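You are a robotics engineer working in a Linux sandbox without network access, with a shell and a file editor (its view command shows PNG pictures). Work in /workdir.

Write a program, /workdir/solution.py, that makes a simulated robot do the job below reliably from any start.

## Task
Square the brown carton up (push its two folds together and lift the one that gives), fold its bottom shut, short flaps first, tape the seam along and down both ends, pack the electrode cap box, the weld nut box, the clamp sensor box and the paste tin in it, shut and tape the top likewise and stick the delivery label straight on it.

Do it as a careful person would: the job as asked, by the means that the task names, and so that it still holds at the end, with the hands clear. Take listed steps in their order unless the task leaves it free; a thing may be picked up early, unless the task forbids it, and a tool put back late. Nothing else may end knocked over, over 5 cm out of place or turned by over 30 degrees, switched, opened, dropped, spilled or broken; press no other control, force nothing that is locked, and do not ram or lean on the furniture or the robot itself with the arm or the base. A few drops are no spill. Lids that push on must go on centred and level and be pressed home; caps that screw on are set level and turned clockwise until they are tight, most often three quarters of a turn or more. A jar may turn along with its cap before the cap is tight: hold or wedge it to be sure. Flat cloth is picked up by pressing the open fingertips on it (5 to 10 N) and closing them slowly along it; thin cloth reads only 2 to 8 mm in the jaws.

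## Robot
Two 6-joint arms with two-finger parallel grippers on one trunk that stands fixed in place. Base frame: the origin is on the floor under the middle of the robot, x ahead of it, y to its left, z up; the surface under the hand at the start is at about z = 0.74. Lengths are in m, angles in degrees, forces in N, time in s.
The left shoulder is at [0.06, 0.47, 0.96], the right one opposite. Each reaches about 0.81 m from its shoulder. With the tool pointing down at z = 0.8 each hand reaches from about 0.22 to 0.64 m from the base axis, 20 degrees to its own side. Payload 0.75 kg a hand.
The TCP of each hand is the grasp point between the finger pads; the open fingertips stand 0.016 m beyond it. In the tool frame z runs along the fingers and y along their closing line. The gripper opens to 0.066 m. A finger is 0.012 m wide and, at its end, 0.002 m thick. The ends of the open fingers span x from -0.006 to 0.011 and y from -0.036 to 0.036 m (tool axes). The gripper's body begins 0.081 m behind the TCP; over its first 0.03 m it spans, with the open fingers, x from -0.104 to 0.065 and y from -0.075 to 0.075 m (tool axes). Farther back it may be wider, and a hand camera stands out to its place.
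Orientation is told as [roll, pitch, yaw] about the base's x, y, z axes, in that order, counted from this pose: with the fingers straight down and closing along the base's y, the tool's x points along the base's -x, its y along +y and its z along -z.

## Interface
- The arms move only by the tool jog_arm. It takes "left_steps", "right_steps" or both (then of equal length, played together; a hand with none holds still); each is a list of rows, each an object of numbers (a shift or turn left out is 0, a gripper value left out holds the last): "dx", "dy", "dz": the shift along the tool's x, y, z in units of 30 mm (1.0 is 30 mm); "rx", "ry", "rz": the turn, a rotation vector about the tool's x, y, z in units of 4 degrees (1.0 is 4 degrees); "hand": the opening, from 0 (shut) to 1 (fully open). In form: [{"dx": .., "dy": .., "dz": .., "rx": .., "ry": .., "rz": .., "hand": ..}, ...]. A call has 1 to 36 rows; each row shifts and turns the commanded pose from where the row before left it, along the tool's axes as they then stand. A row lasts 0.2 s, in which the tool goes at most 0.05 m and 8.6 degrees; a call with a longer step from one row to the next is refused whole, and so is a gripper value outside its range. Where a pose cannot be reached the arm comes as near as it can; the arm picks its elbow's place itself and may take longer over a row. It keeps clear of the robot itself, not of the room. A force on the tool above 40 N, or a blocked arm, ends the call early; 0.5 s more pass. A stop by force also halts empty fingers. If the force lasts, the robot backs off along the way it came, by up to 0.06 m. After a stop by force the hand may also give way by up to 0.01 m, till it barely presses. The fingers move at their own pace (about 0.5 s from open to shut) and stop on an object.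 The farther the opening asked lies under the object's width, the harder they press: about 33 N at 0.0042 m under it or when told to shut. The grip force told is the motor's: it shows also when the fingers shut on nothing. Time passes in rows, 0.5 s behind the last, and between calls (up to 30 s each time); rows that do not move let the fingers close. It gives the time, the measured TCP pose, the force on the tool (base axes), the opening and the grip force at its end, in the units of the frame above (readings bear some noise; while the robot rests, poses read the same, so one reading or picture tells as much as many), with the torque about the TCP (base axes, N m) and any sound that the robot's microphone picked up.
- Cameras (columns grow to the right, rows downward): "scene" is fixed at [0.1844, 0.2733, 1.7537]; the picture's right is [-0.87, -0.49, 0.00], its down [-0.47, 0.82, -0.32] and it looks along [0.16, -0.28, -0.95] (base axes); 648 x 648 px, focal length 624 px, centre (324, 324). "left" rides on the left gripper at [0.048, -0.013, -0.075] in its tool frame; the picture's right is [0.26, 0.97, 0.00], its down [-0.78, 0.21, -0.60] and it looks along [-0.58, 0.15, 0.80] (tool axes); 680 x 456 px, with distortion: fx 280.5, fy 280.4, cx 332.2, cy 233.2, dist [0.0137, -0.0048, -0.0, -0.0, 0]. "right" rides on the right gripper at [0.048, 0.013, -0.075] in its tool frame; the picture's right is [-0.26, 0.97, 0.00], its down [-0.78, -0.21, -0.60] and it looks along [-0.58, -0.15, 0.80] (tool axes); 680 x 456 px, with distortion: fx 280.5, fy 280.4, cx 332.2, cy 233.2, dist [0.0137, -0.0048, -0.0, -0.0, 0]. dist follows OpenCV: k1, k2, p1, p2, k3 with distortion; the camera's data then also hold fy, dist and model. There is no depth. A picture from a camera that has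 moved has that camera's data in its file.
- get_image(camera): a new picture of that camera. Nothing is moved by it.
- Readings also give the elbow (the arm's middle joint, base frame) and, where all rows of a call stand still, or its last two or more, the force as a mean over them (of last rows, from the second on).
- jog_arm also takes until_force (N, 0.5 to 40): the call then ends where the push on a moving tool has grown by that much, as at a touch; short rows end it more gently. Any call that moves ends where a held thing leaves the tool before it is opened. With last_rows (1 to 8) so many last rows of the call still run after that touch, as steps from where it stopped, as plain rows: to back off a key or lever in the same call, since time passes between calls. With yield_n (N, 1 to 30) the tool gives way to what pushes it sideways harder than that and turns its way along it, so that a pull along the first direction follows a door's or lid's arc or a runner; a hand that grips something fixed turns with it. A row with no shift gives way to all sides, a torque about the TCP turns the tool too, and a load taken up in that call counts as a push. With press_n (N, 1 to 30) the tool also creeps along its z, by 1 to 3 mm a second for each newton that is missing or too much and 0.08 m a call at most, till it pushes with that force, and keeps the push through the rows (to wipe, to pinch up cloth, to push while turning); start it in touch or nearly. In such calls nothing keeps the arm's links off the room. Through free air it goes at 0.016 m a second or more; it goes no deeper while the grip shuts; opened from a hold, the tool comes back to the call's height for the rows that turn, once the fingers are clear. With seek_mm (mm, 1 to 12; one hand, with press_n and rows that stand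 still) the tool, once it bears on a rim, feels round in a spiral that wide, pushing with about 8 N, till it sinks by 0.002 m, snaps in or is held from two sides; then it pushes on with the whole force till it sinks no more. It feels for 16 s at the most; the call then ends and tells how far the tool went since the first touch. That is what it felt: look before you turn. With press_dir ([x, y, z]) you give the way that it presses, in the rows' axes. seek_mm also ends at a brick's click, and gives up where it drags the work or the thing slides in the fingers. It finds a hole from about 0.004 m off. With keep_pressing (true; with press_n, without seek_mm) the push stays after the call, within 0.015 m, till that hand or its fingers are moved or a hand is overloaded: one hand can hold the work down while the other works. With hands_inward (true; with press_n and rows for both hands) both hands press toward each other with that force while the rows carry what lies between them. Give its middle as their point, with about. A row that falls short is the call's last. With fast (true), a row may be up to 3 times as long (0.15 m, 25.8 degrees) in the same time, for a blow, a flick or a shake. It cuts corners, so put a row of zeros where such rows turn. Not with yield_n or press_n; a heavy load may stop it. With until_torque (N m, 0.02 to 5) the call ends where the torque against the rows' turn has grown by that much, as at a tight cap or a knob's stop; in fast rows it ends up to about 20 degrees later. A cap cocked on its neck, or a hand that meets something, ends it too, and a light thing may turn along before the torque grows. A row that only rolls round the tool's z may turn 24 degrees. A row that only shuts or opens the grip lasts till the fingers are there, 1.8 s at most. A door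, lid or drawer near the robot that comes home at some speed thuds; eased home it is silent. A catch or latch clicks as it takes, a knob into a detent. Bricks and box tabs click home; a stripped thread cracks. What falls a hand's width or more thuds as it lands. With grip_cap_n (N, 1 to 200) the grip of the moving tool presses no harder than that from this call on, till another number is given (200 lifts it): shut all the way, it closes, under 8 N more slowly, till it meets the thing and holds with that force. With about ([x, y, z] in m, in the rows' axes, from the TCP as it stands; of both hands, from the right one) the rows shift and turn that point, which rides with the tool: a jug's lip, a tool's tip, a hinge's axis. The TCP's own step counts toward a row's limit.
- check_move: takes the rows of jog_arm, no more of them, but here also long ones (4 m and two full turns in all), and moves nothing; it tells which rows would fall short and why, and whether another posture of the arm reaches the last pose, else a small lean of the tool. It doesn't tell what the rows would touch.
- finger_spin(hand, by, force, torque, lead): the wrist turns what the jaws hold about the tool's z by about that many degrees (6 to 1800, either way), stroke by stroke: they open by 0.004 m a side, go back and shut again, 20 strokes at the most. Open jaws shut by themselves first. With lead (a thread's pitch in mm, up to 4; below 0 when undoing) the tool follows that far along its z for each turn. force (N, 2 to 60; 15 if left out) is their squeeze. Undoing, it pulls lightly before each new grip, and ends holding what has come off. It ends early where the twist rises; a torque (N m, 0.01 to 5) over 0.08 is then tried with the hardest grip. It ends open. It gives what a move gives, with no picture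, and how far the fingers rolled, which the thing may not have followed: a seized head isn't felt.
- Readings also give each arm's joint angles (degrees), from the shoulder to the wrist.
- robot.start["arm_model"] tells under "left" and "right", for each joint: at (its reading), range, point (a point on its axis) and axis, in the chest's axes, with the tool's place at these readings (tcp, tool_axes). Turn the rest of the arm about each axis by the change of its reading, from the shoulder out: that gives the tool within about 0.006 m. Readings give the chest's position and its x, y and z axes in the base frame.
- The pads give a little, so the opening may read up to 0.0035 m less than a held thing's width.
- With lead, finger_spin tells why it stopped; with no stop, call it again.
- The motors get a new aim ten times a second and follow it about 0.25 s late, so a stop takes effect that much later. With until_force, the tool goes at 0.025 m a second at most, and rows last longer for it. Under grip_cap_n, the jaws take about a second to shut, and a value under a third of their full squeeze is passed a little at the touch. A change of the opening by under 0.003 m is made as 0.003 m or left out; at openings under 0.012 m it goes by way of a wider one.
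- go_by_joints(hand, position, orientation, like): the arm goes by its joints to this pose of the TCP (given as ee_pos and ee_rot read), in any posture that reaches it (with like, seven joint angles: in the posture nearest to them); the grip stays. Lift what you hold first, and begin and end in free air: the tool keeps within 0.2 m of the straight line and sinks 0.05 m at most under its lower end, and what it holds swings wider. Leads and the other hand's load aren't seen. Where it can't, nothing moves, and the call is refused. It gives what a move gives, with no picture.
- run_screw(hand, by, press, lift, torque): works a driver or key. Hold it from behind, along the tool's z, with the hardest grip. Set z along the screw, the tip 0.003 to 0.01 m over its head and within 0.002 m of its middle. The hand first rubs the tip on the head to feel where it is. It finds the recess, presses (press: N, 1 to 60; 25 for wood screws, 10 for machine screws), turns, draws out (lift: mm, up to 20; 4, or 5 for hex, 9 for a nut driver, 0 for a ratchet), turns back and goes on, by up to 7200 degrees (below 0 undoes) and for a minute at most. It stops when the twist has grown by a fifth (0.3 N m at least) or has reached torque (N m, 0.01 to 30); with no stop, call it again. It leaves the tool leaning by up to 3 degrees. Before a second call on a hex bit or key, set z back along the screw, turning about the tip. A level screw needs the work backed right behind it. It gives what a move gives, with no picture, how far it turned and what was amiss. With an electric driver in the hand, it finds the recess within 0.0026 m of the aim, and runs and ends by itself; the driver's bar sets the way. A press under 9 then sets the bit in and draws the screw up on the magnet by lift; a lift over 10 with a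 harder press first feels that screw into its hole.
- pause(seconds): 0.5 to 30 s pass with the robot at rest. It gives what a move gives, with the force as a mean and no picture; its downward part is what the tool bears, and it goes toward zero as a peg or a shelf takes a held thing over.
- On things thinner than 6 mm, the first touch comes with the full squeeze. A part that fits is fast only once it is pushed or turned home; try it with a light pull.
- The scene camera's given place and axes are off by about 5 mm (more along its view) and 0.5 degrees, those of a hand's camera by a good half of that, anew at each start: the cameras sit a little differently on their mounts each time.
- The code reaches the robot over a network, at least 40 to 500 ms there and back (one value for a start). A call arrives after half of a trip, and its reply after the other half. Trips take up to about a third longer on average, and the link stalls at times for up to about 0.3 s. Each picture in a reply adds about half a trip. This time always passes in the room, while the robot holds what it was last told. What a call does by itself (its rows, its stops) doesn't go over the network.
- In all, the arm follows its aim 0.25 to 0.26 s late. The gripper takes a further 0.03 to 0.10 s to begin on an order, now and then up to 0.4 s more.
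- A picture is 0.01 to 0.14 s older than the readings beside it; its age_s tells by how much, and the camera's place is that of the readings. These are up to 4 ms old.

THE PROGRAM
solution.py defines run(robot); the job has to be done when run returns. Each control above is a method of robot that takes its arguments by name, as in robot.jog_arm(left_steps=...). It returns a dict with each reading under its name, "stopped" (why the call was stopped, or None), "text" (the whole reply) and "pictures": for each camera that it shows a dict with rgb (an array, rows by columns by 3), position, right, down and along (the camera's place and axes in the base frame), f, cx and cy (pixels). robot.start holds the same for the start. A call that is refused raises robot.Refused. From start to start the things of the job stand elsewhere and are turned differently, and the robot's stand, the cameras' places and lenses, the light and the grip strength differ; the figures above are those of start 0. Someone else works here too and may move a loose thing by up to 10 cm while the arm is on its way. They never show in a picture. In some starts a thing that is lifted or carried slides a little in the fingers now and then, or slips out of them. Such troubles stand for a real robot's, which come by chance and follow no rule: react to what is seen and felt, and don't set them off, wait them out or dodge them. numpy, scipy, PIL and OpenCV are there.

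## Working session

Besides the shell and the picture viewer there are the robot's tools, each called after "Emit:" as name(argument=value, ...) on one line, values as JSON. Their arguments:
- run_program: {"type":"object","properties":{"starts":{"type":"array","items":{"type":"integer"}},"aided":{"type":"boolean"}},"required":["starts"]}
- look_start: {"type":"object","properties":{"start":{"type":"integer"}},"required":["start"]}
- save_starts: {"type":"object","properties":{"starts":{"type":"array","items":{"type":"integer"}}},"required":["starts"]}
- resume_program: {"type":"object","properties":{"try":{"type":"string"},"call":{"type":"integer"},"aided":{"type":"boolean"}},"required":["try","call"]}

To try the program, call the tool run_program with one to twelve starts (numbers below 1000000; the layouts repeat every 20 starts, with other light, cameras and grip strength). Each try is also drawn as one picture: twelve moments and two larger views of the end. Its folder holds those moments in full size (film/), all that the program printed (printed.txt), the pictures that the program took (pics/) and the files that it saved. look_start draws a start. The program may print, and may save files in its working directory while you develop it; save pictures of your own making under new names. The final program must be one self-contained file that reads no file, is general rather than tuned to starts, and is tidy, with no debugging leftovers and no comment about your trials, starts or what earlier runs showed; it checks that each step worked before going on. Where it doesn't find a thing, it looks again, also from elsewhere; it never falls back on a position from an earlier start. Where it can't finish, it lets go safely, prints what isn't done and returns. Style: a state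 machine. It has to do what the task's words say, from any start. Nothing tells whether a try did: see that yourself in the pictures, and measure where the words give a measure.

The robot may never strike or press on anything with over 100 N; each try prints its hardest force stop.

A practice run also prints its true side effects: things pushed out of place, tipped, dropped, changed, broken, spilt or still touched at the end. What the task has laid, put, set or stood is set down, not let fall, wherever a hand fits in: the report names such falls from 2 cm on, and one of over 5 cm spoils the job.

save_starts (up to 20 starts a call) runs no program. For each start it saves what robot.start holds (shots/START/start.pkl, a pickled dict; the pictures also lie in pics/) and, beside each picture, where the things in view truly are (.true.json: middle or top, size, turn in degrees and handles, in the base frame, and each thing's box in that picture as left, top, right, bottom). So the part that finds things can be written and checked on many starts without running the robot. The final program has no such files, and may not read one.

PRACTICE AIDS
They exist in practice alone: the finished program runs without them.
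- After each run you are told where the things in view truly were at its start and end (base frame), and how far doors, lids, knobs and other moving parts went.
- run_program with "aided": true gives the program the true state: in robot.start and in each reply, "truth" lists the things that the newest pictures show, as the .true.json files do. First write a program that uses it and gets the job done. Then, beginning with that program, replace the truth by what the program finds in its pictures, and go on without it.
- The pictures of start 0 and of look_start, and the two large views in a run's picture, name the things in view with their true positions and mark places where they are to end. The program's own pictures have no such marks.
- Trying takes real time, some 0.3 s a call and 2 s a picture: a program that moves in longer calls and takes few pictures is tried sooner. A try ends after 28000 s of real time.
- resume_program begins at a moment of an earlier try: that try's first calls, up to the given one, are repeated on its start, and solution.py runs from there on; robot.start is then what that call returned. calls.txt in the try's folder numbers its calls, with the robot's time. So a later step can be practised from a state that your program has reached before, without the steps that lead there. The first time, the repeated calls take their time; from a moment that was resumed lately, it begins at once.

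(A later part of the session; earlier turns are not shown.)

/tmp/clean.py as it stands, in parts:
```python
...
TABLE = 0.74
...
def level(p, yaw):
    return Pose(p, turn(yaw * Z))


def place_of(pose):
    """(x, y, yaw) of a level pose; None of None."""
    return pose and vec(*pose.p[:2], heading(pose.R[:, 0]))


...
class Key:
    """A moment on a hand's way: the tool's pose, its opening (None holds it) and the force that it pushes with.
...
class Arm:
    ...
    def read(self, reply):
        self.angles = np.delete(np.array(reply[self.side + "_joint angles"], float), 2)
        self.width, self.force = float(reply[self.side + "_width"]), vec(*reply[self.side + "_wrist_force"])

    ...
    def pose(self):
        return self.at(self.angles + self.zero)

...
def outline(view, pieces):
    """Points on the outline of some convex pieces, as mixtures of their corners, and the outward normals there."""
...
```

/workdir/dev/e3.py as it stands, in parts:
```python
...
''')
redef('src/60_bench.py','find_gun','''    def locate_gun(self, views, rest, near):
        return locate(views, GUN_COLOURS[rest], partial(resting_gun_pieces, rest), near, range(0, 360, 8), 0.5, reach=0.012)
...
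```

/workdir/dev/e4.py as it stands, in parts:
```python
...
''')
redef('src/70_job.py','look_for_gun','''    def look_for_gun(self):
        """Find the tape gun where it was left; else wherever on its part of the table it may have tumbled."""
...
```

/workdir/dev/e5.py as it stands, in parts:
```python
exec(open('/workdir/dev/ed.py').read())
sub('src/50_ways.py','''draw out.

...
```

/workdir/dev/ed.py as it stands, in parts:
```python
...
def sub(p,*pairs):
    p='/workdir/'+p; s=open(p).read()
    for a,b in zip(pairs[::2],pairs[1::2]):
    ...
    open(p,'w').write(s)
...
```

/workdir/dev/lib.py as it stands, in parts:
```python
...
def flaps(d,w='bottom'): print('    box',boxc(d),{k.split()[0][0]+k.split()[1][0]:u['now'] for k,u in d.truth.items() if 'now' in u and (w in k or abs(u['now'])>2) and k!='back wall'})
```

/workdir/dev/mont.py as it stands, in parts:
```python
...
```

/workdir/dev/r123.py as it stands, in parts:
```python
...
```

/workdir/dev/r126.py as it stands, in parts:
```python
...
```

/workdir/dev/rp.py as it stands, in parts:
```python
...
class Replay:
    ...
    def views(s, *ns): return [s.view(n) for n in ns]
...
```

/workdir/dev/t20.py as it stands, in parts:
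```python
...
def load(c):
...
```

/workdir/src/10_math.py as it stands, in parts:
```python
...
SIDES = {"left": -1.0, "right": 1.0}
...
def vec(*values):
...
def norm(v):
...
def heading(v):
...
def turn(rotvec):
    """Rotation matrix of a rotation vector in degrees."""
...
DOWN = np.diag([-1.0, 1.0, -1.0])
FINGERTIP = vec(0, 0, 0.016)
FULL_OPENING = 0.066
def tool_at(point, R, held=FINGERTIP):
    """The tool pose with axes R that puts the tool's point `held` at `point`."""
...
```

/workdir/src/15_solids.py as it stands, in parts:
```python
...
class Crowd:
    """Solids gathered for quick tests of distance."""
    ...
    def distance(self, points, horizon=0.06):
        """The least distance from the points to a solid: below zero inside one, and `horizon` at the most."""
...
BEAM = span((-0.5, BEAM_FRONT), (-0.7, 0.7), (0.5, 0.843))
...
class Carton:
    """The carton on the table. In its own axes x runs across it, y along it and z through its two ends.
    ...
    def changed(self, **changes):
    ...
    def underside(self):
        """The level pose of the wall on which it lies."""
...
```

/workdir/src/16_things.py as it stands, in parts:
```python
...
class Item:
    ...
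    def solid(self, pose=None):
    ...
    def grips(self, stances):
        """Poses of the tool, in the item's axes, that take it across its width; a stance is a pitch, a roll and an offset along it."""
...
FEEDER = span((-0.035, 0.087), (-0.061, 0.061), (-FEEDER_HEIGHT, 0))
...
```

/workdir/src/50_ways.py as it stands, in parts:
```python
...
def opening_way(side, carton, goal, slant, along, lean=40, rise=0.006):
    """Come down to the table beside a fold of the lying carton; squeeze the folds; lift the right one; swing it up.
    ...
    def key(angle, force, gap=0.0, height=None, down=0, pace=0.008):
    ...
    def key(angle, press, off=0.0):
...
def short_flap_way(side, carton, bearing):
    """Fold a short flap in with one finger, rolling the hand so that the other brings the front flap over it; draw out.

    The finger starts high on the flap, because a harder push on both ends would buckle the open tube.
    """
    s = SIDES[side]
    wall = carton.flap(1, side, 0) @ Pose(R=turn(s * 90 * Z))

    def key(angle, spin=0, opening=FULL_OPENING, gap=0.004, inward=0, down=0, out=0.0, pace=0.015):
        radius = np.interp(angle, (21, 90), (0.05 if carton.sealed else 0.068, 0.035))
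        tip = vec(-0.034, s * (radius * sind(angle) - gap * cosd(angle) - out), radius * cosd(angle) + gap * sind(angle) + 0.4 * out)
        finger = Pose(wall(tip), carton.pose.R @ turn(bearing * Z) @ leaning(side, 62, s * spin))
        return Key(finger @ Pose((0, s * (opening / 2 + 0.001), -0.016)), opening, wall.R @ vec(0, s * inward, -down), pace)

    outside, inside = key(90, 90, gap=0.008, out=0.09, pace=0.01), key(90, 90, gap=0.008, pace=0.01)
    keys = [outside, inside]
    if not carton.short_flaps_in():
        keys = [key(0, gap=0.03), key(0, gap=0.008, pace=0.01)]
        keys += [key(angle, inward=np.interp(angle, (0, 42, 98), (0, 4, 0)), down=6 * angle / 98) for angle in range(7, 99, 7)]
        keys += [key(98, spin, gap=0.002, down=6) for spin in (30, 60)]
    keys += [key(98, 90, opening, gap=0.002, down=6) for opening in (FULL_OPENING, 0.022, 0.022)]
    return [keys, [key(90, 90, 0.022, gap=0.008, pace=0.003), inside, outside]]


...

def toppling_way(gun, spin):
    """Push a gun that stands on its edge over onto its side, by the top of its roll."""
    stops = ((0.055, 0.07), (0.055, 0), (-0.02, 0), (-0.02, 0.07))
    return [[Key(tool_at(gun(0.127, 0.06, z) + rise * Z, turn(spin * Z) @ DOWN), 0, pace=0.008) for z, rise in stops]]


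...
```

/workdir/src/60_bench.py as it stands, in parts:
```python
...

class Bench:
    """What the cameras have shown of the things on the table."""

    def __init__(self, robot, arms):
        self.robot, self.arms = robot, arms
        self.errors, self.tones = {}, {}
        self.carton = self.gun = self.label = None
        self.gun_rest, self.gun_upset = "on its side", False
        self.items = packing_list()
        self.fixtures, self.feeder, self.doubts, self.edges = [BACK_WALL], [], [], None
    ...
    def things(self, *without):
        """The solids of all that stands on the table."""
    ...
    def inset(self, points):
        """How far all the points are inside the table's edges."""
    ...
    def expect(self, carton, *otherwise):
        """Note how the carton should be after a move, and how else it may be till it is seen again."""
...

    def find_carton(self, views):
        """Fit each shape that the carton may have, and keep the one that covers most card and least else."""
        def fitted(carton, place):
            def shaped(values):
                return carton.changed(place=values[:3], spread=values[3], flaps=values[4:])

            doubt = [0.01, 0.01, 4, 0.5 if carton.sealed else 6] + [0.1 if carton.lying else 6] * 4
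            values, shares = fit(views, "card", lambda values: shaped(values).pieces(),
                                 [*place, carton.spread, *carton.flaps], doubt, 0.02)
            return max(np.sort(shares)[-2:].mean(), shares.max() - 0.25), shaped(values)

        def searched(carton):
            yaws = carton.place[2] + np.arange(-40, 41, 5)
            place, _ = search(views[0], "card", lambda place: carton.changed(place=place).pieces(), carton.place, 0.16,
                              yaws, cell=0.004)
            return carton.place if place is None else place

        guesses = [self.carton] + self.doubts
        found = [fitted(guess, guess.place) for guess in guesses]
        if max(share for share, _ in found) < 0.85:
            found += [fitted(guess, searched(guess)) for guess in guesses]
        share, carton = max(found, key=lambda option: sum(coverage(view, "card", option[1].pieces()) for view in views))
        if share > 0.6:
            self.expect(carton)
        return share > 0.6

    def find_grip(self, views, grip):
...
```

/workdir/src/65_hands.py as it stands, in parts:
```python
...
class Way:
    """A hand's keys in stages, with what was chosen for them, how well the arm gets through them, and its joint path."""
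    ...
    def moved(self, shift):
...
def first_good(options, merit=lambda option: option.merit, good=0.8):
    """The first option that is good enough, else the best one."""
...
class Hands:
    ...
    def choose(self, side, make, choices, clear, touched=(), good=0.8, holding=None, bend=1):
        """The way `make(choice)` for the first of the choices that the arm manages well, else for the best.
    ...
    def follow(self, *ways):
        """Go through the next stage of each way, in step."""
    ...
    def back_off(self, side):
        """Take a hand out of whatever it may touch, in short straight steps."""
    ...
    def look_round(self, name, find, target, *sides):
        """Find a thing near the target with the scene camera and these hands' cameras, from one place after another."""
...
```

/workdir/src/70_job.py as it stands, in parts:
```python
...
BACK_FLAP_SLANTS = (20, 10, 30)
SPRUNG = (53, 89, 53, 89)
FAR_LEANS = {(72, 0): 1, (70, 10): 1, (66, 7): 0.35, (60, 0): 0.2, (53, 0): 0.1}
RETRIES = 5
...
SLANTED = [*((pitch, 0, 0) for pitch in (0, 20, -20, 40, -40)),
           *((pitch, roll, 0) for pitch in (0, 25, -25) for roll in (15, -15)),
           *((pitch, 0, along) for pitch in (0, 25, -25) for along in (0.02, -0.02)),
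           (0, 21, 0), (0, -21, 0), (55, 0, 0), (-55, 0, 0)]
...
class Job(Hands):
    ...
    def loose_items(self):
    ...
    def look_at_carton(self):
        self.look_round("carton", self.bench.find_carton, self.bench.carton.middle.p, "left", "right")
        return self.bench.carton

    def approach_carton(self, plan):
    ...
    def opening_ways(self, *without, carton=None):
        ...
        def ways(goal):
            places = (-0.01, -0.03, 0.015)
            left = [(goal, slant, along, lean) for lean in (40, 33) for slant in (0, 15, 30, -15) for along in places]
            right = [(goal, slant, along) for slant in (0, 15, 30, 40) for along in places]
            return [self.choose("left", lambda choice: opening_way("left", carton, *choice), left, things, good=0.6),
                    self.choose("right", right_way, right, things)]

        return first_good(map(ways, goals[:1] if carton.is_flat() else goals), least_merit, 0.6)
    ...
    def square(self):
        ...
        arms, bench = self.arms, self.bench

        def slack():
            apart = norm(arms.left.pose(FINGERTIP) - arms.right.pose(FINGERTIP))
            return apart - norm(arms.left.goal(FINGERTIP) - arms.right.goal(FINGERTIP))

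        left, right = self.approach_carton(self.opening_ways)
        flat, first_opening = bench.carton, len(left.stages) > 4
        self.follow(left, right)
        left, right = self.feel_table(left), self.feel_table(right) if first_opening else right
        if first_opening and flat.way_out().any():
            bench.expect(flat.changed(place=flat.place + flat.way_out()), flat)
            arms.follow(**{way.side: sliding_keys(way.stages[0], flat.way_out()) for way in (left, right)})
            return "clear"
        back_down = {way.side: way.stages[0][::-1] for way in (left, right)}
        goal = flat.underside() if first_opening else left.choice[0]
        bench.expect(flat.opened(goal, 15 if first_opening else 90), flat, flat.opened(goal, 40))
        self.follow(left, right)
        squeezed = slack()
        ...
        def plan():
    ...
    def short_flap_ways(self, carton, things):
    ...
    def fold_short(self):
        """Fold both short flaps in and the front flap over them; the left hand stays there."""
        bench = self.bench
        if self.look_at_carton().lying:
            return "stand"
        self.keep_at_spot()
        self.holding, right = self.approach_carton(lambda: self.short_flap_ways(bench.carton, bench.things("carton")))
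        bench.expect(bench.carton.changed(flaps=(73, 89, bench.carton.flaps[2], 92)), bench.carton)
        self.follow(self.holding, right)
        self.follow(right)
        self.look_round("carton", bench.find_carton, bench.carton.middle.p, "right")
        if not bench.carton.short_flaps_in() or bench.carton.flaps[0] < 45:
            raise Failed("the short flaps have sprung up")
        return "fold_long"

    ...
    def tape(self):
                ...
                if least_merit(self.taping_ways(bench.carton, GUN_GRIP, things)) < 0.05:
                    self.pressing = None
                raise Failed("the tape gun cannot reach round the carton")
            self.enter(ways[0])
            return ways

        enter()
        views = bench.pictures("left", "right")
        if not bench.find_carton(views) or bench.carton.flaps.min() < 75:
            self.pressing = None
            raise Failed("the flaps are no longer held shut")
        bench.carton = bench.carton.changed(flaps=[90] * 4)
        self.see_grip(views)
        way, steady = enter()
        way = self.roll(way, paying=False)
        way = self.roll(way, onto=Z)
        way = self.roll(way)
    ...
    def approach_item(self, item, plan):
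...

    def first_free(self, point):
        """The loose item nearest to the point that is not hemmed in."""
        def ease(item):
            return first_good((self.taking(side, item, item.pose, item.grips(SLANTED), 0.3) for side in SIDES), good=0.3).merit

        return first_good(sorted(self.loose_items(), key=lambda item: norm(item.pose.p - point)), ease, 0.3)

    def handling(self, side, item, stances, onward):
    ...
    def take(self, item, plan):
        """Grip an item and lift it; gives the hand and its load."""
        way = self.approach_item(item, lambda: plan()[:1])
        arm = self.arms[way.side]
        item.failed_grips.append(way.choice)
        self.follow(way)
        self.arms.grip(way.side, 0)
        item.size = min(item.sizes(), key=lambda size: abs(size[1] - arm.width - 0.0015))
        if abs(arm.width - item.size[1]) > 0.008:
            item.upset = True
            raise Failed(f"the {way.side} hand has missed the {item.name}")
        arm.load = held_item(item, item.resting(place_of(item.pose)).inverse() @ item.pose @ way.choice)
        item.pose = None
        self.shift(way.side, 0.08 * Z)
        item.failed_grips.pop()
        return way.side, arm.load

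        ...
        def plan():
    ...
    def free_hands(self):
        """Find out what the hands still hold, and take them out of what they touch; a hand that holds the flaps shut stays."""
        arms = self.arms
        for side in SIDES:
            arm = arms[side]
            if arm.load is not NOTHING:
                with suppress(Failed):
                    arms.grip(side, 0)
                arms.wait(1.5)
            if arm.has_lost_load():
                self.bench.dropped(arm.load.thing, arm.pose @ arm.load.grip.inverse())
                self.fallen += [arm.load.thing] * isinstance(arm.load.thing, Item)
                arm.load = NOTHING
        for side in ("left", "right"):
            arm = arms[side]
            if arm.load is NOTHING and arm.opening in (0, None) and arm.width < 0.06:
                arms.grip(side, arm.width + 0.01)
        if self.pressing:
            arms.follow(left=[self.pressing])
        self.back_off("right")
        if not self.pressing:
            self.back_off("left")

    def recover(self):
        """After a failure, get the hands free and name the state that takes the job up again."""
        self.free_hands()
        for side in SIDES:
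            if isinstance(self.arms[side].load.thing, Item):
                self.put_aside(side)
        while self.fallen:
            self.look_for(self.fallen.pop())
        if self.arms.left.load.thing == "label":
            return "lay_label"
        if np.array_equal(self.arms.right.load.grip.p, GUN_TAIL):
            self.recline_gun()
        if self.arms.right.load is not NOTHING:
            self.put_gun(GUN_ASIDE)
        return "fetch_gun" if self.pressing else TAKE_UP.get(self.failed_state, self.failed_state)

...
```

View /workdir/v/b.png

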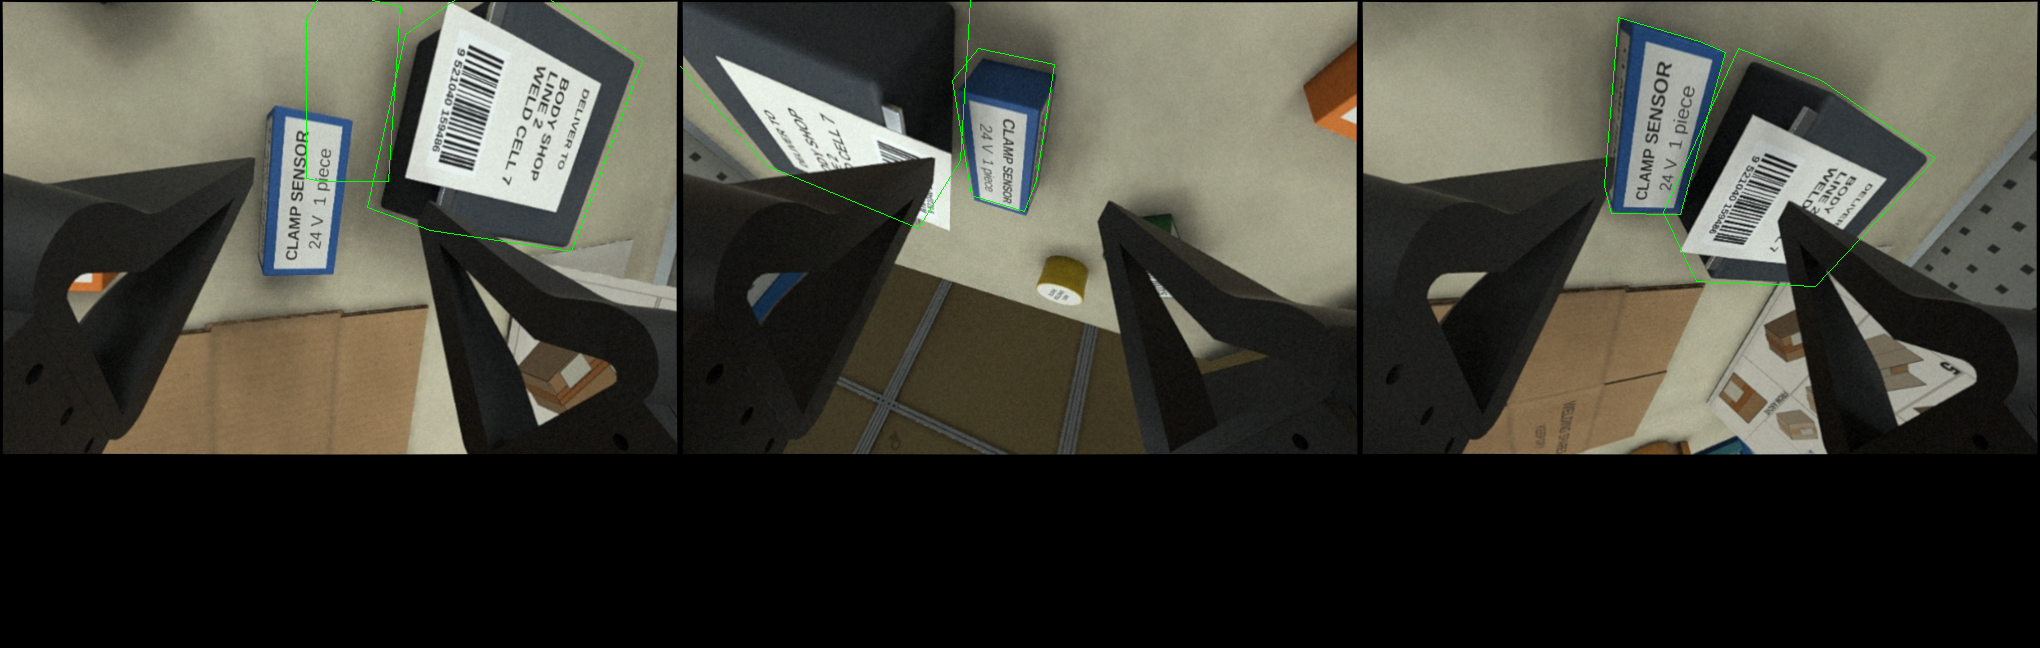

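View /workdir/runs/134_start122/film.png

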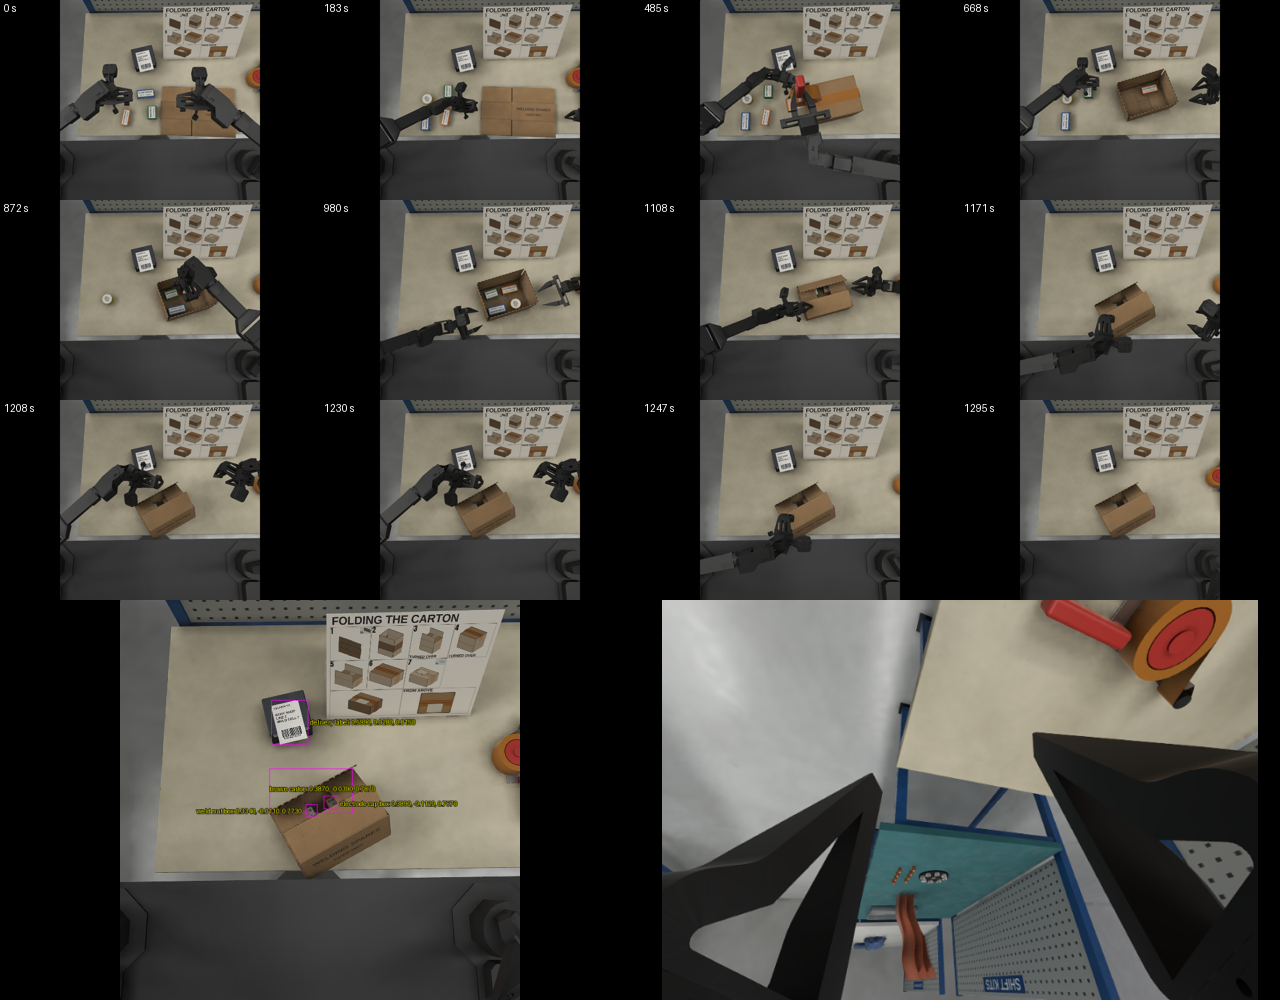

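```bash
cd /workdir; ls runs/134_start122/pics | grep png | tail -n 150 | head -n 78 | tr '\n' ' '; echo; sed -n 385,490p runs/134_start122/calls.txt | awk '{printf "%s %s %s| ", $1,$2,substr($4,1,3)}'; sed -n 104,131p src/20_arms.py; sed -n 352,410p src/20_arms.py
cat >> dev/r123.py <<'EOF'
b.feeder=[FEEDER.moved(b.label)]
c=b.carton; things=b.things('carton')
x, y, yaw = place_of(c.underside())
goal=level((0.38,-0.19,TABLE),-5)
for lean in (40,33,22,12):
  for slant in (0,15,30,45):
    print(lean, slant, [round(float(j.choose("left", lambda ch: opening_way("left", c, *ch), [(goal,slant,al,lean)], things).merit),2) for al in (-0.01,-0.03,-0.045)])
EOF
python dev/r123.py | tail -16
```

```text
167_right.png 174_scene.png 175_left.png 180_scene.png 181_right.png 183_scene.png 184_right.png 186_scene.png 187_right.png 196_scene.png 197_right.png 199_scene.png 200_left.png 201_right.png 226_scene.png 227_left.png 228_right.png 231_scene.png 232_left.png 233_right.png 236_scene.png 237_left.png 238_right.png 245_scene.png 246_left.png 247_right.png 249_scene.png 250_left.png 266_scene.png 267_right.png 279_scene.png 280_right.png 283_scene.png 284_left.png 285_right.png 287_scene.png 288_left.png 305_scene.png 306_right.png 318_scene.png 319_right.png 322_scene.png 323_left.png 324_right.png 326_scene.png 327_left.png 334_scene.png 335_right.png 338_scene.png 339_right.png 343_scene.png 344_left.png 345_right.png 348_scene.png 349_left.png 350_right.png 352_scene.png 353_left.png 369_scene.png 370_right.png 384_scene.png 385_right.png 388_scene.png 389_left.png 390_right.png 392_scene.png 393_left.png 409_scene.png 410_right.png 424_scene.png 425_right.png 428_scene.png 429_left.png 430_right.png 435_scene.png 436_left.png 437_right.png 444_scene.png 
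385 950.7 jog| 386 951.6 jog| 387 952.6 jog| 388 954.6 jog| 389 959.6 jog| 390 959.8 get| 391 960.2 get| 392 965.7 jog| 393 969.1 jog| 394 969.4 get| 395 969.7 get| 396 970.0 get| 397 973.3 jog| 398 974.6 go_| 399 976.6 jog| 400 979.3 jog| 401 979.5 get| 402 979.9 get| 403 980.2 get| 404 988.5 jog| 405 991.1 jog| 406 996.8 jog| 407 997.8 jog| 408 999.2 jog| 409 1000.1 go_| 410 1000.4 get| 411 1000.7 get| 412 1004.8 jog| 413 1005.0 get| 414 1005.4 get| 415 1007.5 jog| 416 1008.7 jog| 417 1013.0 jog| 418 1017.1 jog| 419 1018.3 jog| 420 1020.9 jog| 421 1023.4 jog| 422 1026.0 jog| 423 1028.6 jog| 424 1031.0 jog| 425 1032.2 go_| 426 1036.3 jog| 427 1038.7 jog| 428 1039.6 go_| 429 1039.9 get| 430 1040.3 get| 431 1040.7 get| 432 1043.8 jog| 433 1045.1 go_| 434 1047.9 jog| 435 1052.6 jog| 436 1052.8 get| 437 1053.2 get| 438 1053.5 get| 439 1062.1 jog| 440 1063.7 jog| 441 1064.8 jog| 442 1067.4 jog| 443 1070.0 jog| 444 1072.6 jog| 445 1073.8 go_| 446 1076.2 jog| 447 1079.7 jog| 448 1080.7 go_| 449 1080.9 get| 450 1081.3 get| 451 1081.6 get| 452 1087.8 jog| 453 1089.9 jog| 454 1090.1 get| 455 1090.5 get| 456 1090.8 get| 457 1095.9 jog| 458 1100.8 jog| 459 1102.0 jog| 460 1103.7 jog| 461 1104.7 go_| 462 1104.9 get| 463 1105.3 get| 464 1108.2 jog| 465 1108.4 get| 466 1108.8 get| 467 1111.1 jog| 468 1112.2 jog| 469 1113.8 jog| 470 1116.4 jog| 471 1119.9 jog| 472 1122.5 jog| 473 1125.6 jog| 474 1126.6 go_| 475 1129.2 jog| 476 1129.4 get| 477 1129.7 get| 478 1130.1 get| 479 1133.3 jog| 480 1136.2 jog| 481 1136.4 get| 482 1136.8 get| 483 1137.1 get| 484 1142.5 jog| 485 1145.9 jog| 486 1146.1 get| 487 1146.5 get| 488 1146.8 get| 489 1150.0 jog| 490 1153.4 jog| class Key:
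    """A moment on a hand's way: the tool's pose, its opening (None holds it) and the force that it pushes with.

    `pace` is how far the tool may go in one row on its way there.
    """

    def __init__(self, pose, opening=None, push=(0, 0, 0), pace=0.015):
        self.pose, self.opening, self.push, self.pace = pose, opening, np.array(push, float), pace

    def rows_to(self, key, point):
        distance, angle = (self.pose @ Pose(point)).gap(key.pose @ Pose(point))
        shutting = 0 if None in (self.opening, key.opening) else abs(key.opening - self.opening)
        return int(np.ceil(max(distance / key.pace, angle / 5, norm(key.push - self.push) / 4, shutting / 0.008, 1) - 1e-6))

    def toward(self, key, part, point):
        pose = (self.pose @ Pose(point)).toward(key.pose @ Pose(point), part) @ Pose(-point)
        opening = key.opening if None in (self.opening, key.opening) else self.opening + part * (key.opening - self.opening)
        return Key(pose, opening, self.push + part * (key.push - self.push))


def filled_in(keys):
    """The keys, with more of them between those that lie far apart."""
    full = keys[:1]
    for a, b in zip(keys, keys[1:]):
        distance, angle = a.pose.gap(b.pose)
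        count = int(max(distance / 0.035, angle / 16)) + 1
        full += [a.toward(b, i / count, FINGERTIP) for i in range(1, count + 1)]
    return full
    def jog(self, **arguments):
        try:
            reply = self.robot.jog_arm(**arguments)
        except self.robot.Refused as refusal:
            reply = dict(self.robot.pause(seconds=0.5), stopped=f"refused: {refusal}")
        self.check(reply)

    def check(self, reply):
        """See that a move has run to its end with nothing lost."""
        self.note(reply)
        if reply["stopped"]:
            self.left.take_measured()
            self.right.take_measured()
            raise Stopped(reply["stopped"])
        for side in SIDES:
            self[side].adrift |= f"{side} hand out of reach" in reply["text"]
            if self[side].has_lost_load():
                raise Failed(f"the {self[side].load.thing} has slipped out of the {side} hand")

    def play(self, paths):
        """Run equally long paths of joint angles, each with an opening and a push."""
        standing = {side: (self[side].q, self[side].opening, self[side].push) for side in SIDES}
        rows, owners = {side: [] for side in paths}, []
        for index, moments in enumerate(zip(*paths.values())):
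            targets, count = {}, 1
            for side, (q, _, push) in zip(paths, moments):
                arm = self[side]
                arm.push, swing = push, np.abs(q - arm.q).max()
                targets[side] = forward(side, arm.command_for(q))
                distance, angle = arm.sent.gap(targets[side])
                count = max(count, distance / 0.048, angle / 8.3, swing / 12.5)
            for left in range(int(np.ceil(count)), 0, -1):
                owners.append(index)
                for side, (_, opening, _) in zip(paths, moments):
                    rows[side].append(self[side].row_to(self[side].sent.toward(targets[side], 1 / left), opening))
        for first in range(0, len(owners), 36):
            try:
                self.jog(**{side + "_steps": rows[side][first:first + 36] for side in paths})
            except Stopped as stop:
                brushed = re.search(r"row (\d+) \((left|right) hand\): the held thing left", str(stop))
                if not brushed or self[brushed[2]].load is not NOTHING:
                    raise
                index = owners[min(first + int(brushed[1]), len(owners)) - 1]
                return self.play({side: paths.get(side, [standing[side]] * (owners[-1] + 1))[index:] for side in SIDES})

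    def follow(self, **tracks):
        """Move one hand or both, in step, straight from key to key."""
        between = {side: [] for side in tracks}
        at = {side: self[side].key for side in tracks}
        for keys in zip(*tracks.values()):
            count = max(at[side].rows_to(key, self[side].load.point) for side, key in zip(tracks, keys))
            for side, key in zip(tracks, keys):
                between[side] += [at[side].toward(key, i / count, self[side].load.point) for i in range(1, count + 1)]
                at[side] = key
        paths = {side: self[side].line(self[side].q, keys) for side, keys in between.items()}
        if None in paths.values():
            raise Failed("an arm cannot follow its path")
        self.play({side: [(q, key.opening, key.push) for q, key in zip(paths[side], between[side])] for side in tracks})

40 0 [-inf, -inf, -inf]
40 15 [-inf, -inf, -0.45]
40 30 [-0.67, -0.2, 0.09]
40 45 [0.04, 0.32, 0.72]
33 0 [-inf, -inf, -inf]
33 15 [-inf, -inf, -0.21]
33 30 [-inf, -0.21, 0.1]
33 45 [0.09, 0.33, 0.65]
22 0 [-inf, -inf, -inf]
22 15 [-inf, -inf, -inf]
22 30 [-inf, -inf, 0.09]
22 45 [-inf, -0.01, 0.49]
12 0 [-inf, -inf, -inf]
12 15 [-inf, -inf, -inf]
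12 30 [-inf, -inf, -inf]
12 45 [-inf, -inf, -inf]
```

```bash
cd /workdir; p=runs/134_start122/pics; ls $p | grep png | tail -n 74 | head -n 44 | tr '\n' ' '; L=$(ls $p | grep png | tail -n 73 | head -n 28 | grep -v "xx" | sed "s#^#$p/#"); python dev/mont.py 7 0.42 $L
```

```text
437_right.png 444_scene.png 445_right.png 447_scene.png 448_right.png 463_scene.png 464_left.png 465_right.png 470_scene.png 471_left.png 472_right.png 483_scene.png 484_left.png 485_right.png 488_scene.png 489_left.png 490_right.png 496_scene.png 497_right.png 499_scene.png 500_right.png 510_scene.png 511_left.png 512_right.png 515_scene.png 516_left.png 517_right.png 520_scene.png 521_left.png 522_right.png 525_scene.png 526_left.png 527_right.png 530_scene.png 531_left.png 532_right.png 535_scene.png 536_left.png 537_right.png 540_scene.png 541_left.png 542_right.png 545_scene.png 546_left.png 
```

View /workdir/v/a.png

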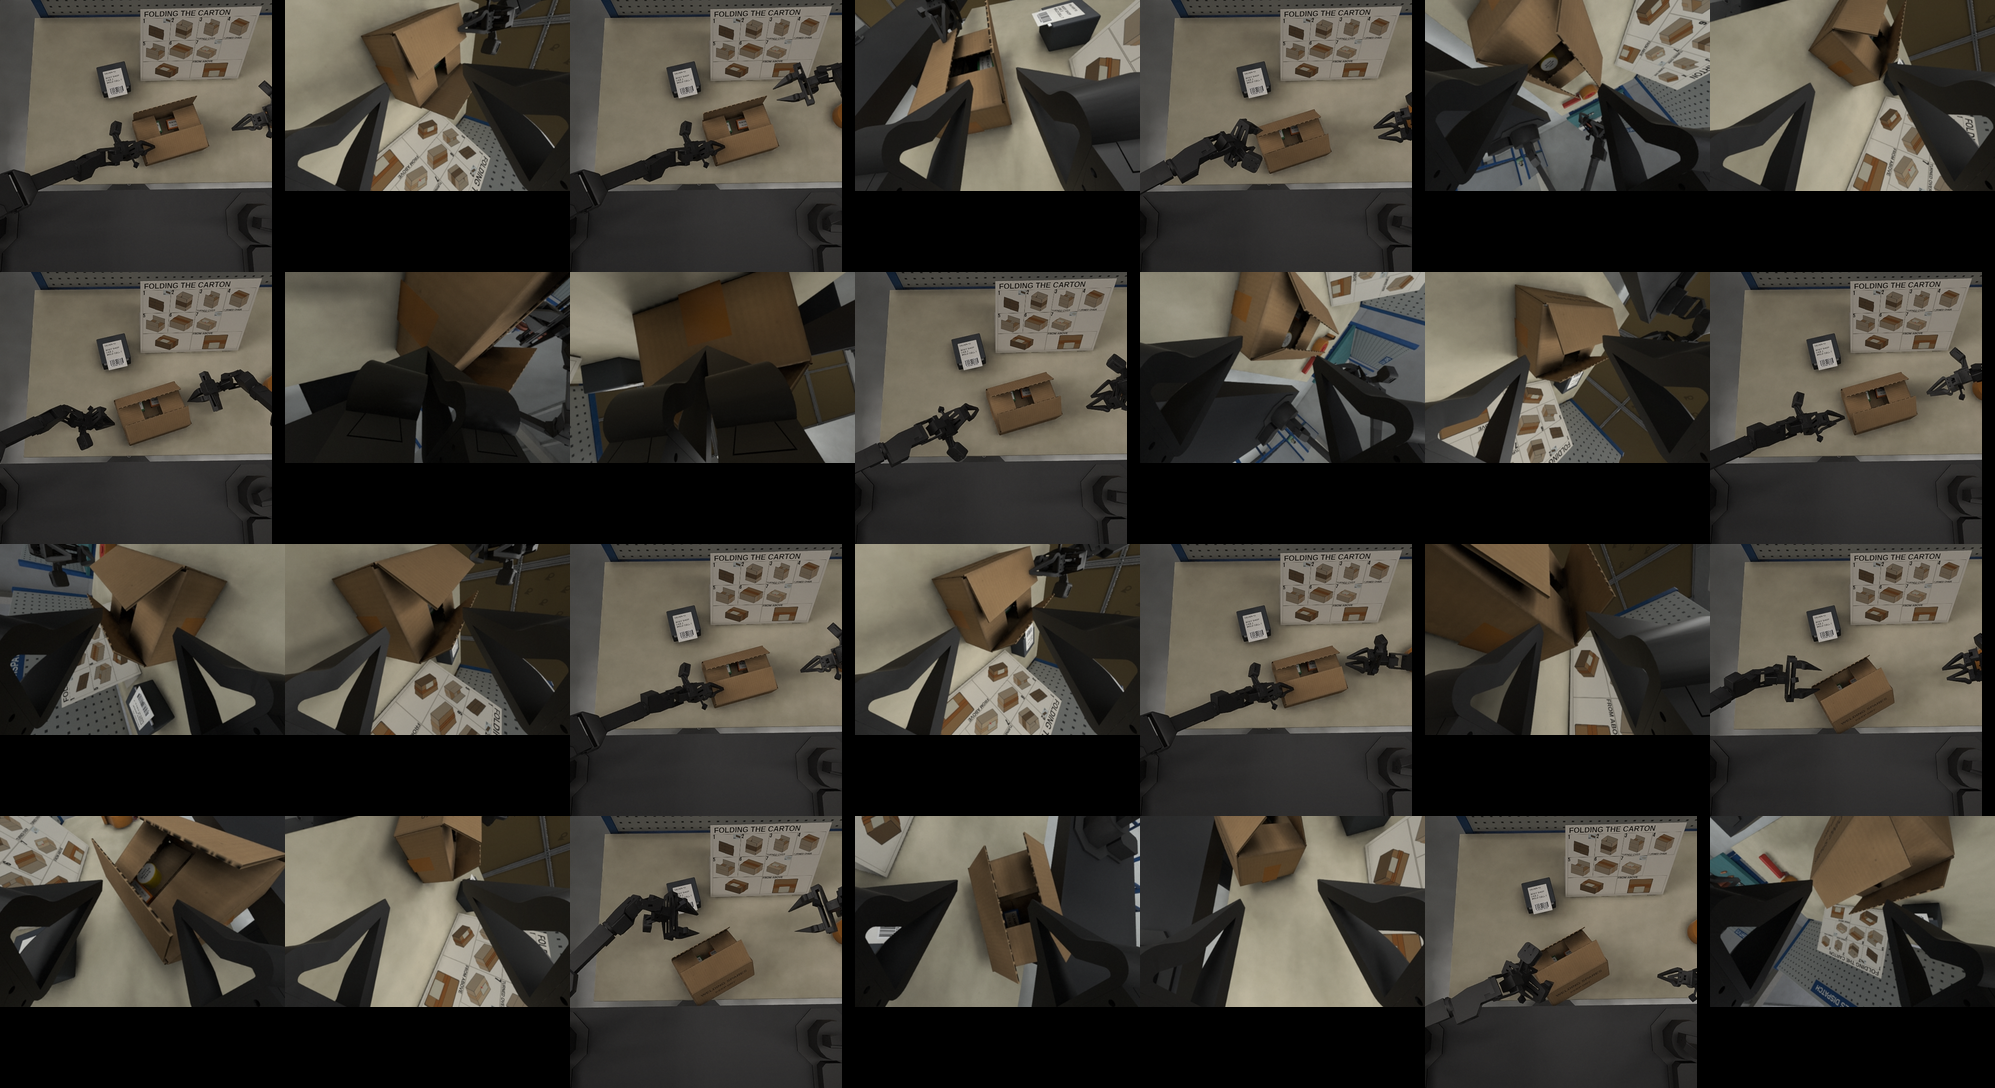

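```bash
cd /workdir; cp -r src src_134; cat > dev/e135.py <<'EOF'
exec(open('/workdir/dev/ed.py').read())
sub('src/50_ways.py',
'''    keys += [key(98, 90, opening, gap=0.002, down=6) for opening in (FULL_OPENING, 0.022, 0.022)]
''',
'''    keys += [key(96, 90, gap=0.002, down=5), key(95, 90, 0.022, gap=0.002, down=4, pace=0.003), key(92, 90, 0.022, gap=0.003, down=3)]
''',
'''        keys += [key(98, spin, gap=0.002, down=6) for spin in (30, 60)]
''',
'''        keys += [key(97, spin, gap=0.003, down=5) for spin in (30, 60)]
''',
'''def toppling_way(gun, spin):''',
'''def shoving_way(item, shift, opening, pitch, roll, spin):
    """Come down behind an item and push it along the table with the fingertips."""
    ahead = level(item.pose.p * (1, 1, 0) + TABLE * Z, heading(shift))
    rear = (item.size[0] if item.round else item.size @ np.abs(ahead.R[:, 0] @ item.pose.R)) / 2
    R = turn(roll * X) @ turn(-pitch * Y) @ turn(spin * Z) @ DOWN
    stops = ((-0.022, 0.09, 0.015), (-0.022, 0.03, 0.012), (-0.022, 0, 0.005), (norm(shift) - 0.007, 0, 0.006),
             (norm(shift) - 0.025, 0.005, 0.006), (norm(shift) - 0.025, 0.09, 0.012))
    return [[Key(ahead @ tool_at(vec(x - rear, 0, 0.014 + rise), R), opening, pace=pace) for x, rise, pace in stops]]


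def toppling_way(gun, spin):''')
sub('src/60_bench.py',
'''    def find_carton(self, views):
        """Fit each shape that the carton may have, and keep the one that covers most card and least else."""
''','''    def find_carton(self, views, least=0.6):
        """Fit each shape that the carton may have, and keep the one that covers most card and least else.

        The views have to bear out the `least` share of its outline.
        """
''',
'''        if share > 0.6:
            self.expect(carton)
        return share > 0.6
''','''        if share > least:
            self.expect(carton)
        return share > least
''',
'carton.place, 0.16,','carton.place, 0.2,')
sub('src/70_job.py',
'''        self.look_round("carton", self.bench.find_carton, self.bench.carton.middle.p, "left", "right")
        return self.bench.carton
''','''        """Find the carton; if no view shows it well, allow for its having been upset."""
        bench = self.bench
        try:
            self.look_round("carton", bench.find_carton, bench.carton.middle.p, "left", "right")
        except Failed:
            if not bench.carton.lying:
                bench.expect(bench.carton, *bench.doubts[:3], bench.carton.changed(flaps=SPRUNG), bench.carton.changed(flaps=HALF_FOLDED))
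            self.look_round("carton", partial(bench.find_carton, least=DIMLY), bench.carton.middle.p, "left", "right")
        return bench.carton
''',
'SPRUNG = (53, 89, 53, 89)\n','SPRUNG, HALF_FOLDED = (53, 89, 53, 89), (45, 89, 15, 89)\nDIMLY = 0.4\n',
'''        if not bench.find_carton(views) or bench.carton.flaps.min() < 75:''',
'''        if not bench.find_carton(views, DIMLY) or bench.carton.flaps.min() < 75:''',
'''            left = [(goal, slant, along, lean) for lean in (40, 33) for slant in (0, 15, 30, -15) for along in places]
''','''            usual = [(goal, slant, along, lean) for lean in (40, 33) for slant in (0, 15, 30, -15) for along in places]
            cramped = [(goal, slant, along, 40) for along in (-0.01, -0.03, -0.045) for slant in (45, 55)]
            left = (self.choose("left", lambda choice: opening_way("left", carton, *choice), stances, things, good=0.6)
                    for stances in (usual, cramped))
''',
'''            return [self.choose("left", lambda choice: opening_way("left", carton, *choice), left, things, good=0.6),
                    self.choose("right", right_way, right, things)]
''','''            return [first_good(left, good=0.15), self.choose("right", right_way, right, things)]
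''',
'''        self.holding, right = self.approach_carton(lambda: self.short_flap_ways(bench.carton, bench.things("carton")))
''','''        left, right = self.approach_carton(lambda: self.short_flap_ways(bench.carton, bench.things("carton")))
''',
'''        self.follow(self.holding, right)
''','''        self.follow(left, right)
        self.holding = left
''',
'''        self.back_off("right")
        if not self.pressing:
''','''        self.back_off("right")
        if self.holding and self.holding.stages:
            self.follow(self.holding)
        if not self.pressing:
''',
'''    def first_free(self, point):
        """The loose item nearest to the point that is not hemmed in."""
        def ease(item):
            return first_good((self.taking(side, item, item.pose, item.grips(SLANTED), 0.3) for side in SIDES), good=0.3).merit

        return first_good(sorted(self.loose_items(), key=lambda item: norm(item.pose.p - point)), ease, 0.3)
''','''    def ease(self, item, shift=0 * Z, good=0.3):
        """How well the handier hand could take an item, where it lies or shifted from there."""
        return first_good((self.taking(side, item, item.pose + shift, item.grips(SLANTED), good) for side in SIDES), good=good).merit

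    def first_free(self, point):
        """The loose item nearest to the point that is not hemmed in."""
        return first_good(sorted(self.loose_items(), key=lambda item: norm(item.pose.p - point)), self.ease, 0.3)

    def shoving(self, item):
        """The way to push a hemmed-in item to where it can be taken; the first part of its choice is the item's shift."""
        things = self.bench.things(item) + [BEAM]
        crowd, skin = Crowd(things), item.solid().skin(0.01)
        room = min(crowd.distance(skin), 0.004) - 0.002
        shifts = (length * item.pose.R @ turn(angle * Z) @ X for length in (0.05, 0.08, 0.11, 0.14)
                  for angle in range(0, 360, 30 if item.round else 90))
        clear = (shift for shift in shifts if self.bench.inset(skin + shift) > 0.005 and crowd.distance(skin + shift) > 0.015
                 and all(crowd.distance(skin + part * shift) > room for part in np.linspace(0.1, 0.9, 9))
                 and self.ease(item, shift, 0.5) > 0.5)
        stances = [(opening, pitch, roll, spin) for opening in (0.02, 0) for pitch in (10, 30) for roll in (0, 20, -20, 35, -35)
                   for spin in (0, 180)]
        ways = (self.choose(side, lambda choice: shoving_way(item, *choice), [(shift, *stance) for stance in stances], things, good=0.5)
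                for shift in islice(clear, 5) for side in SIDES)
        return first_good(chain_of([Way("left")], ways), good=0.5)
''',
'''        """Grip an item and lift it; gives the hand and its load."""
        way = self.approach_item(item, lambda: plan()[:1])
        arm = self.arms[way.side]
''','''        """Grip an item, pushing it into the open first if need be, and lift it; gives the hand and its load."""
        def next_move():
            taking = plan()[0]
            if len(item.failed_grips) < 2 and (taking.merit > 0.25 or self.ease(item) > 0.25):
                return [taking]
            shoving = self.shoving(item)
            return [shoving if shoving.merit > min(max(taking.merit, 0), 0.25) else taking]

        way = self.approach_item(item, next_move)
        if not isinstance(way.choice, Pose):
            item.failed_grips.clear()
            self.follow(way)
            item.pose += way.choice[0]
            way = self.approach_item(item, lambda: plan()[:1])
        arm = self.arms[way.side]
''',
'''        return first_good(chain_of([Way("left")], ways), good=0.5)
''','''        return first_good(ways, good=0.5) if shifts else Way("left")
''',
'''        shifts = (length * item.pose.R @ turn(angle * Z) @ X for length in (0.05, 0.08, 0.11, 0.14)
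                  for angle in range(0, 360, 30 if item.round else 90))
        clear = (shift for shift in shifts if self.bench.inset(skin + shift) > 0.005 and crowd.distance(skin + shift) > 0.015
                 and all(crowd.distance(skin + part * shift) > room for part in np.linspace(0.1, 0.9, 9))
                 and self.ease(item, shift, 0.5) > 0.5)
''','''
        def frees(shift):
            return (self.bench.inset(skin + shift) > 0.005 and crowd.distance(skin + shift) > 0.015
                    and all(crowd.distance(skin + part * shift) > room for part in np.linspace(0.1, 0.9, 9))
                    and self.ease(item, shift, 0.5) > 0.5)

        shifts = list(islice(filter(frees, (length * item.pose.R @ turn(angle * Z) @ X for length in (0.05, 0.08, 0.11, 0.14)
                                            for angle in range(0, 360, 30 if item.round else 90))), 5))
''','for shift in islice(clear, 5) for side in SIDES)','for shift in shifts for side in SIDES)')
EOF
python dev/e135.py; grep -n "def tool_at" -A5 src/*.py; grep -n "__add__" -A3 src/10_math.py
cat >> dev/r126.py <<'EOF'
import time
t=time.time(); w=j.shoving(it); print('shove', w.side, w.merit, w.choice, time.time()-t)
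for k in w.stages[0]: print(k.pose(FINGERTIP), k.pose.R[:,2])
b.carton=Carton(vec(0.39,-0.195,19),sealed=True)
t=time.time(); w=j.shoving(it); print('shove', w.side, w.merit, w.choice, time.time()-t)
EOF
cat > dev/r122.py <<'EOF'
exec(open('/workdir/dev/rp.py').read())
r = Replay('134_start122'); b = r.bench
for ns in ((510,511,512),(515,516,517),(520,521,522)):
  vs = r.views(*ns)
  for fl in ((73,89,21,92), HALF_FOLDED, SPRUNG):
    b.expect(Carton(vec(0.38,-0.195,17), sealed=True, flaps=fl))
    print(ns, fl, [b.find_carton(vs, l) for l in (0.6, 0.4)], b.carton.place, b.carton.flaps)
EOF
python dev/r122.py > v/r122.txt 2>&1 & python dev/r126.py | tail -9; wait; cat v/r122.txt; cat dev/b.sh
```

```text
src/10_math.py:130:def tool_at(point, R, held=FINGERTIP):
src/10_math.py-131-    """The tool pose with axes R that puts the tool's point `held` at `point`."""
src/10_math.py-132-    return Pose(np.asarray(point, float) - R @ held, R)
src/10_math.py-133-
src/10_math.py-134-
src/10_math.py-135-def from_euler(angles):
102:    def __add__(self, shift):
103-        return Pose(self.p + shift, self.R)
104-
105-    def inverse(self):
right -1.2197481493976396 (array([0.   , 0.   , 0.007]), array([  0., -55.,   0.]))
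shove left 0.6133488166557068 (array([0.0096, 0.0794, 0.    ]), 0, 10, -35, 0) 0.7082295417785645
[0.4373 0.0529 0.844 ] [ 0.5816  0.1048 -0.8067]
[0.4373 0.0529 0.784 ] [ 0.5816  0.1048 -0.8067]
[0.4373 0.0529 0.754 ] [ 0.5816  0.1048 -0.8067]
[0.4487 0.1472 0.754 ] [ 0.5816  0.1048 -0.8067]
[0.4465 0.1293 0.759 ] [ 0.5816  0.1048 -0.8067]
[0.4465 0.1293 0.844 ] [ 0.5816  0.1048 -0.8067]
shove left 0.6133488166557068 (array([0.0096, 0.0794, 0.    ]), 0, 10, -35, 0) 0.6503481864929199
(510, 511, 512) (73, 89, 21, 92) [np.False_, np.False_] [ 0.38  -0.195 17.   ] [73. 89. 21. 92.]
(510, 511, 512) (45, 89, 15, 89) [np.False_, np.False_] [ 0.38  -0.195 17.   ] [45. 89. 15. 89.]
(510, 511, 512) (53, 89, 53, 89) [np.False_, np.False_] [ 0.38  -0.195 17.   ] [53. 89. 53. 89.]
(515, 516, 517) (73, 89, 21, 92) [np.False_, np.False_] [ 0.38  -0.195 17.   ] [73. 89. 21. 92.]
(515, 516, 517) (45, 89, 15, 89) [np.True_, np.True_] [ 0.3107 -0.0822 28.8438] [33.7751 88.7982 -4.3469 83.7935]
(515, 516, 517) (53, 89, 53, 89) [np.False_, np.False_] [ 0.38  -0.195 17.   ] [53. 89. 53. 89.]
(520, 521, 522) (73, 89, 21, 92) [np.False_, np.False_] [ 0.38  -0.195 17.   ] [73. 89. 21. 92.]
(520, 521, 522) (45, 89, 15, 89) [np.False_, np.True_] [ 0.313  -0.0811 31.1165] [31.3572 88.7312 -0.039  88.9805]
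(520, 521, 522) (53, 89, 53, 89) [np.False_, np.False_] [ 0.38  -0.195 17.   ] [53. 89. 53. 89.]
#!/bin/bash
# b.sh "RESUME" "UNTIL" RECOVER ["python line"] [extra.py] : development build
cd /workdir; { cat src/*.py dev/harness.py; [ -n "$5" ] && cat dev/$5; echo "RESUME=${1:-None}"; echo "UNTIL='$2'.split()"; echo "RECOVER=${3:-0}"; echo "$4"; } > solution.py; python3 -m py_compile solution.py
```

```bash
cd /workdir; python - <<'EOF'
exec(open('/workdir/dev/ed.py').read())
sub('src/70_job.py',
'''            if not bench.carton.lying:
                bench.expect(bench.carton, *bench.doubts[:3], bench.carton.changed(flaps=SPRUNG), bench.carton.changed(flaps=HALF_FOLDED))
''','''            bench.doubt_flaps()
''',
'SPRUNG, HALF_FOLDED = (53, 89, 53, 89), (45, 89, 15, 89)\n','',
'''        self.free_hands()
        for side in SIDES:
            if isinstance''','''        if self.failed_state == "fold_long":
            self.bench.doubt_flaps()
        self.free_hands()
        for side in SIDES:
            if isinstance''')
sub('src/60_bench.py',
'''class Bench:
''','''SPRUNG, HALF_FOLDED = (53, 89, 53, 89), (45, 89, 12, 89)


class Bench:
''',
'''    def find_carton(self, views, least=0.6):''','''    def doubt_flaps(self):
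        """Allow for the standing carton's long flaps having sprung up."""
        if not self.carton.lying:
            self.doubts = self.doubts[:3] + [self.carton.changed(flaps=flaps) for flaps in (SPRUNG, HALF_FOLDED)]

    def find_carton(self, views, least=0.6):''')
EOF
dev/b.sh None "fetch_gun" 1 && echo ok
```

```text
ok
```

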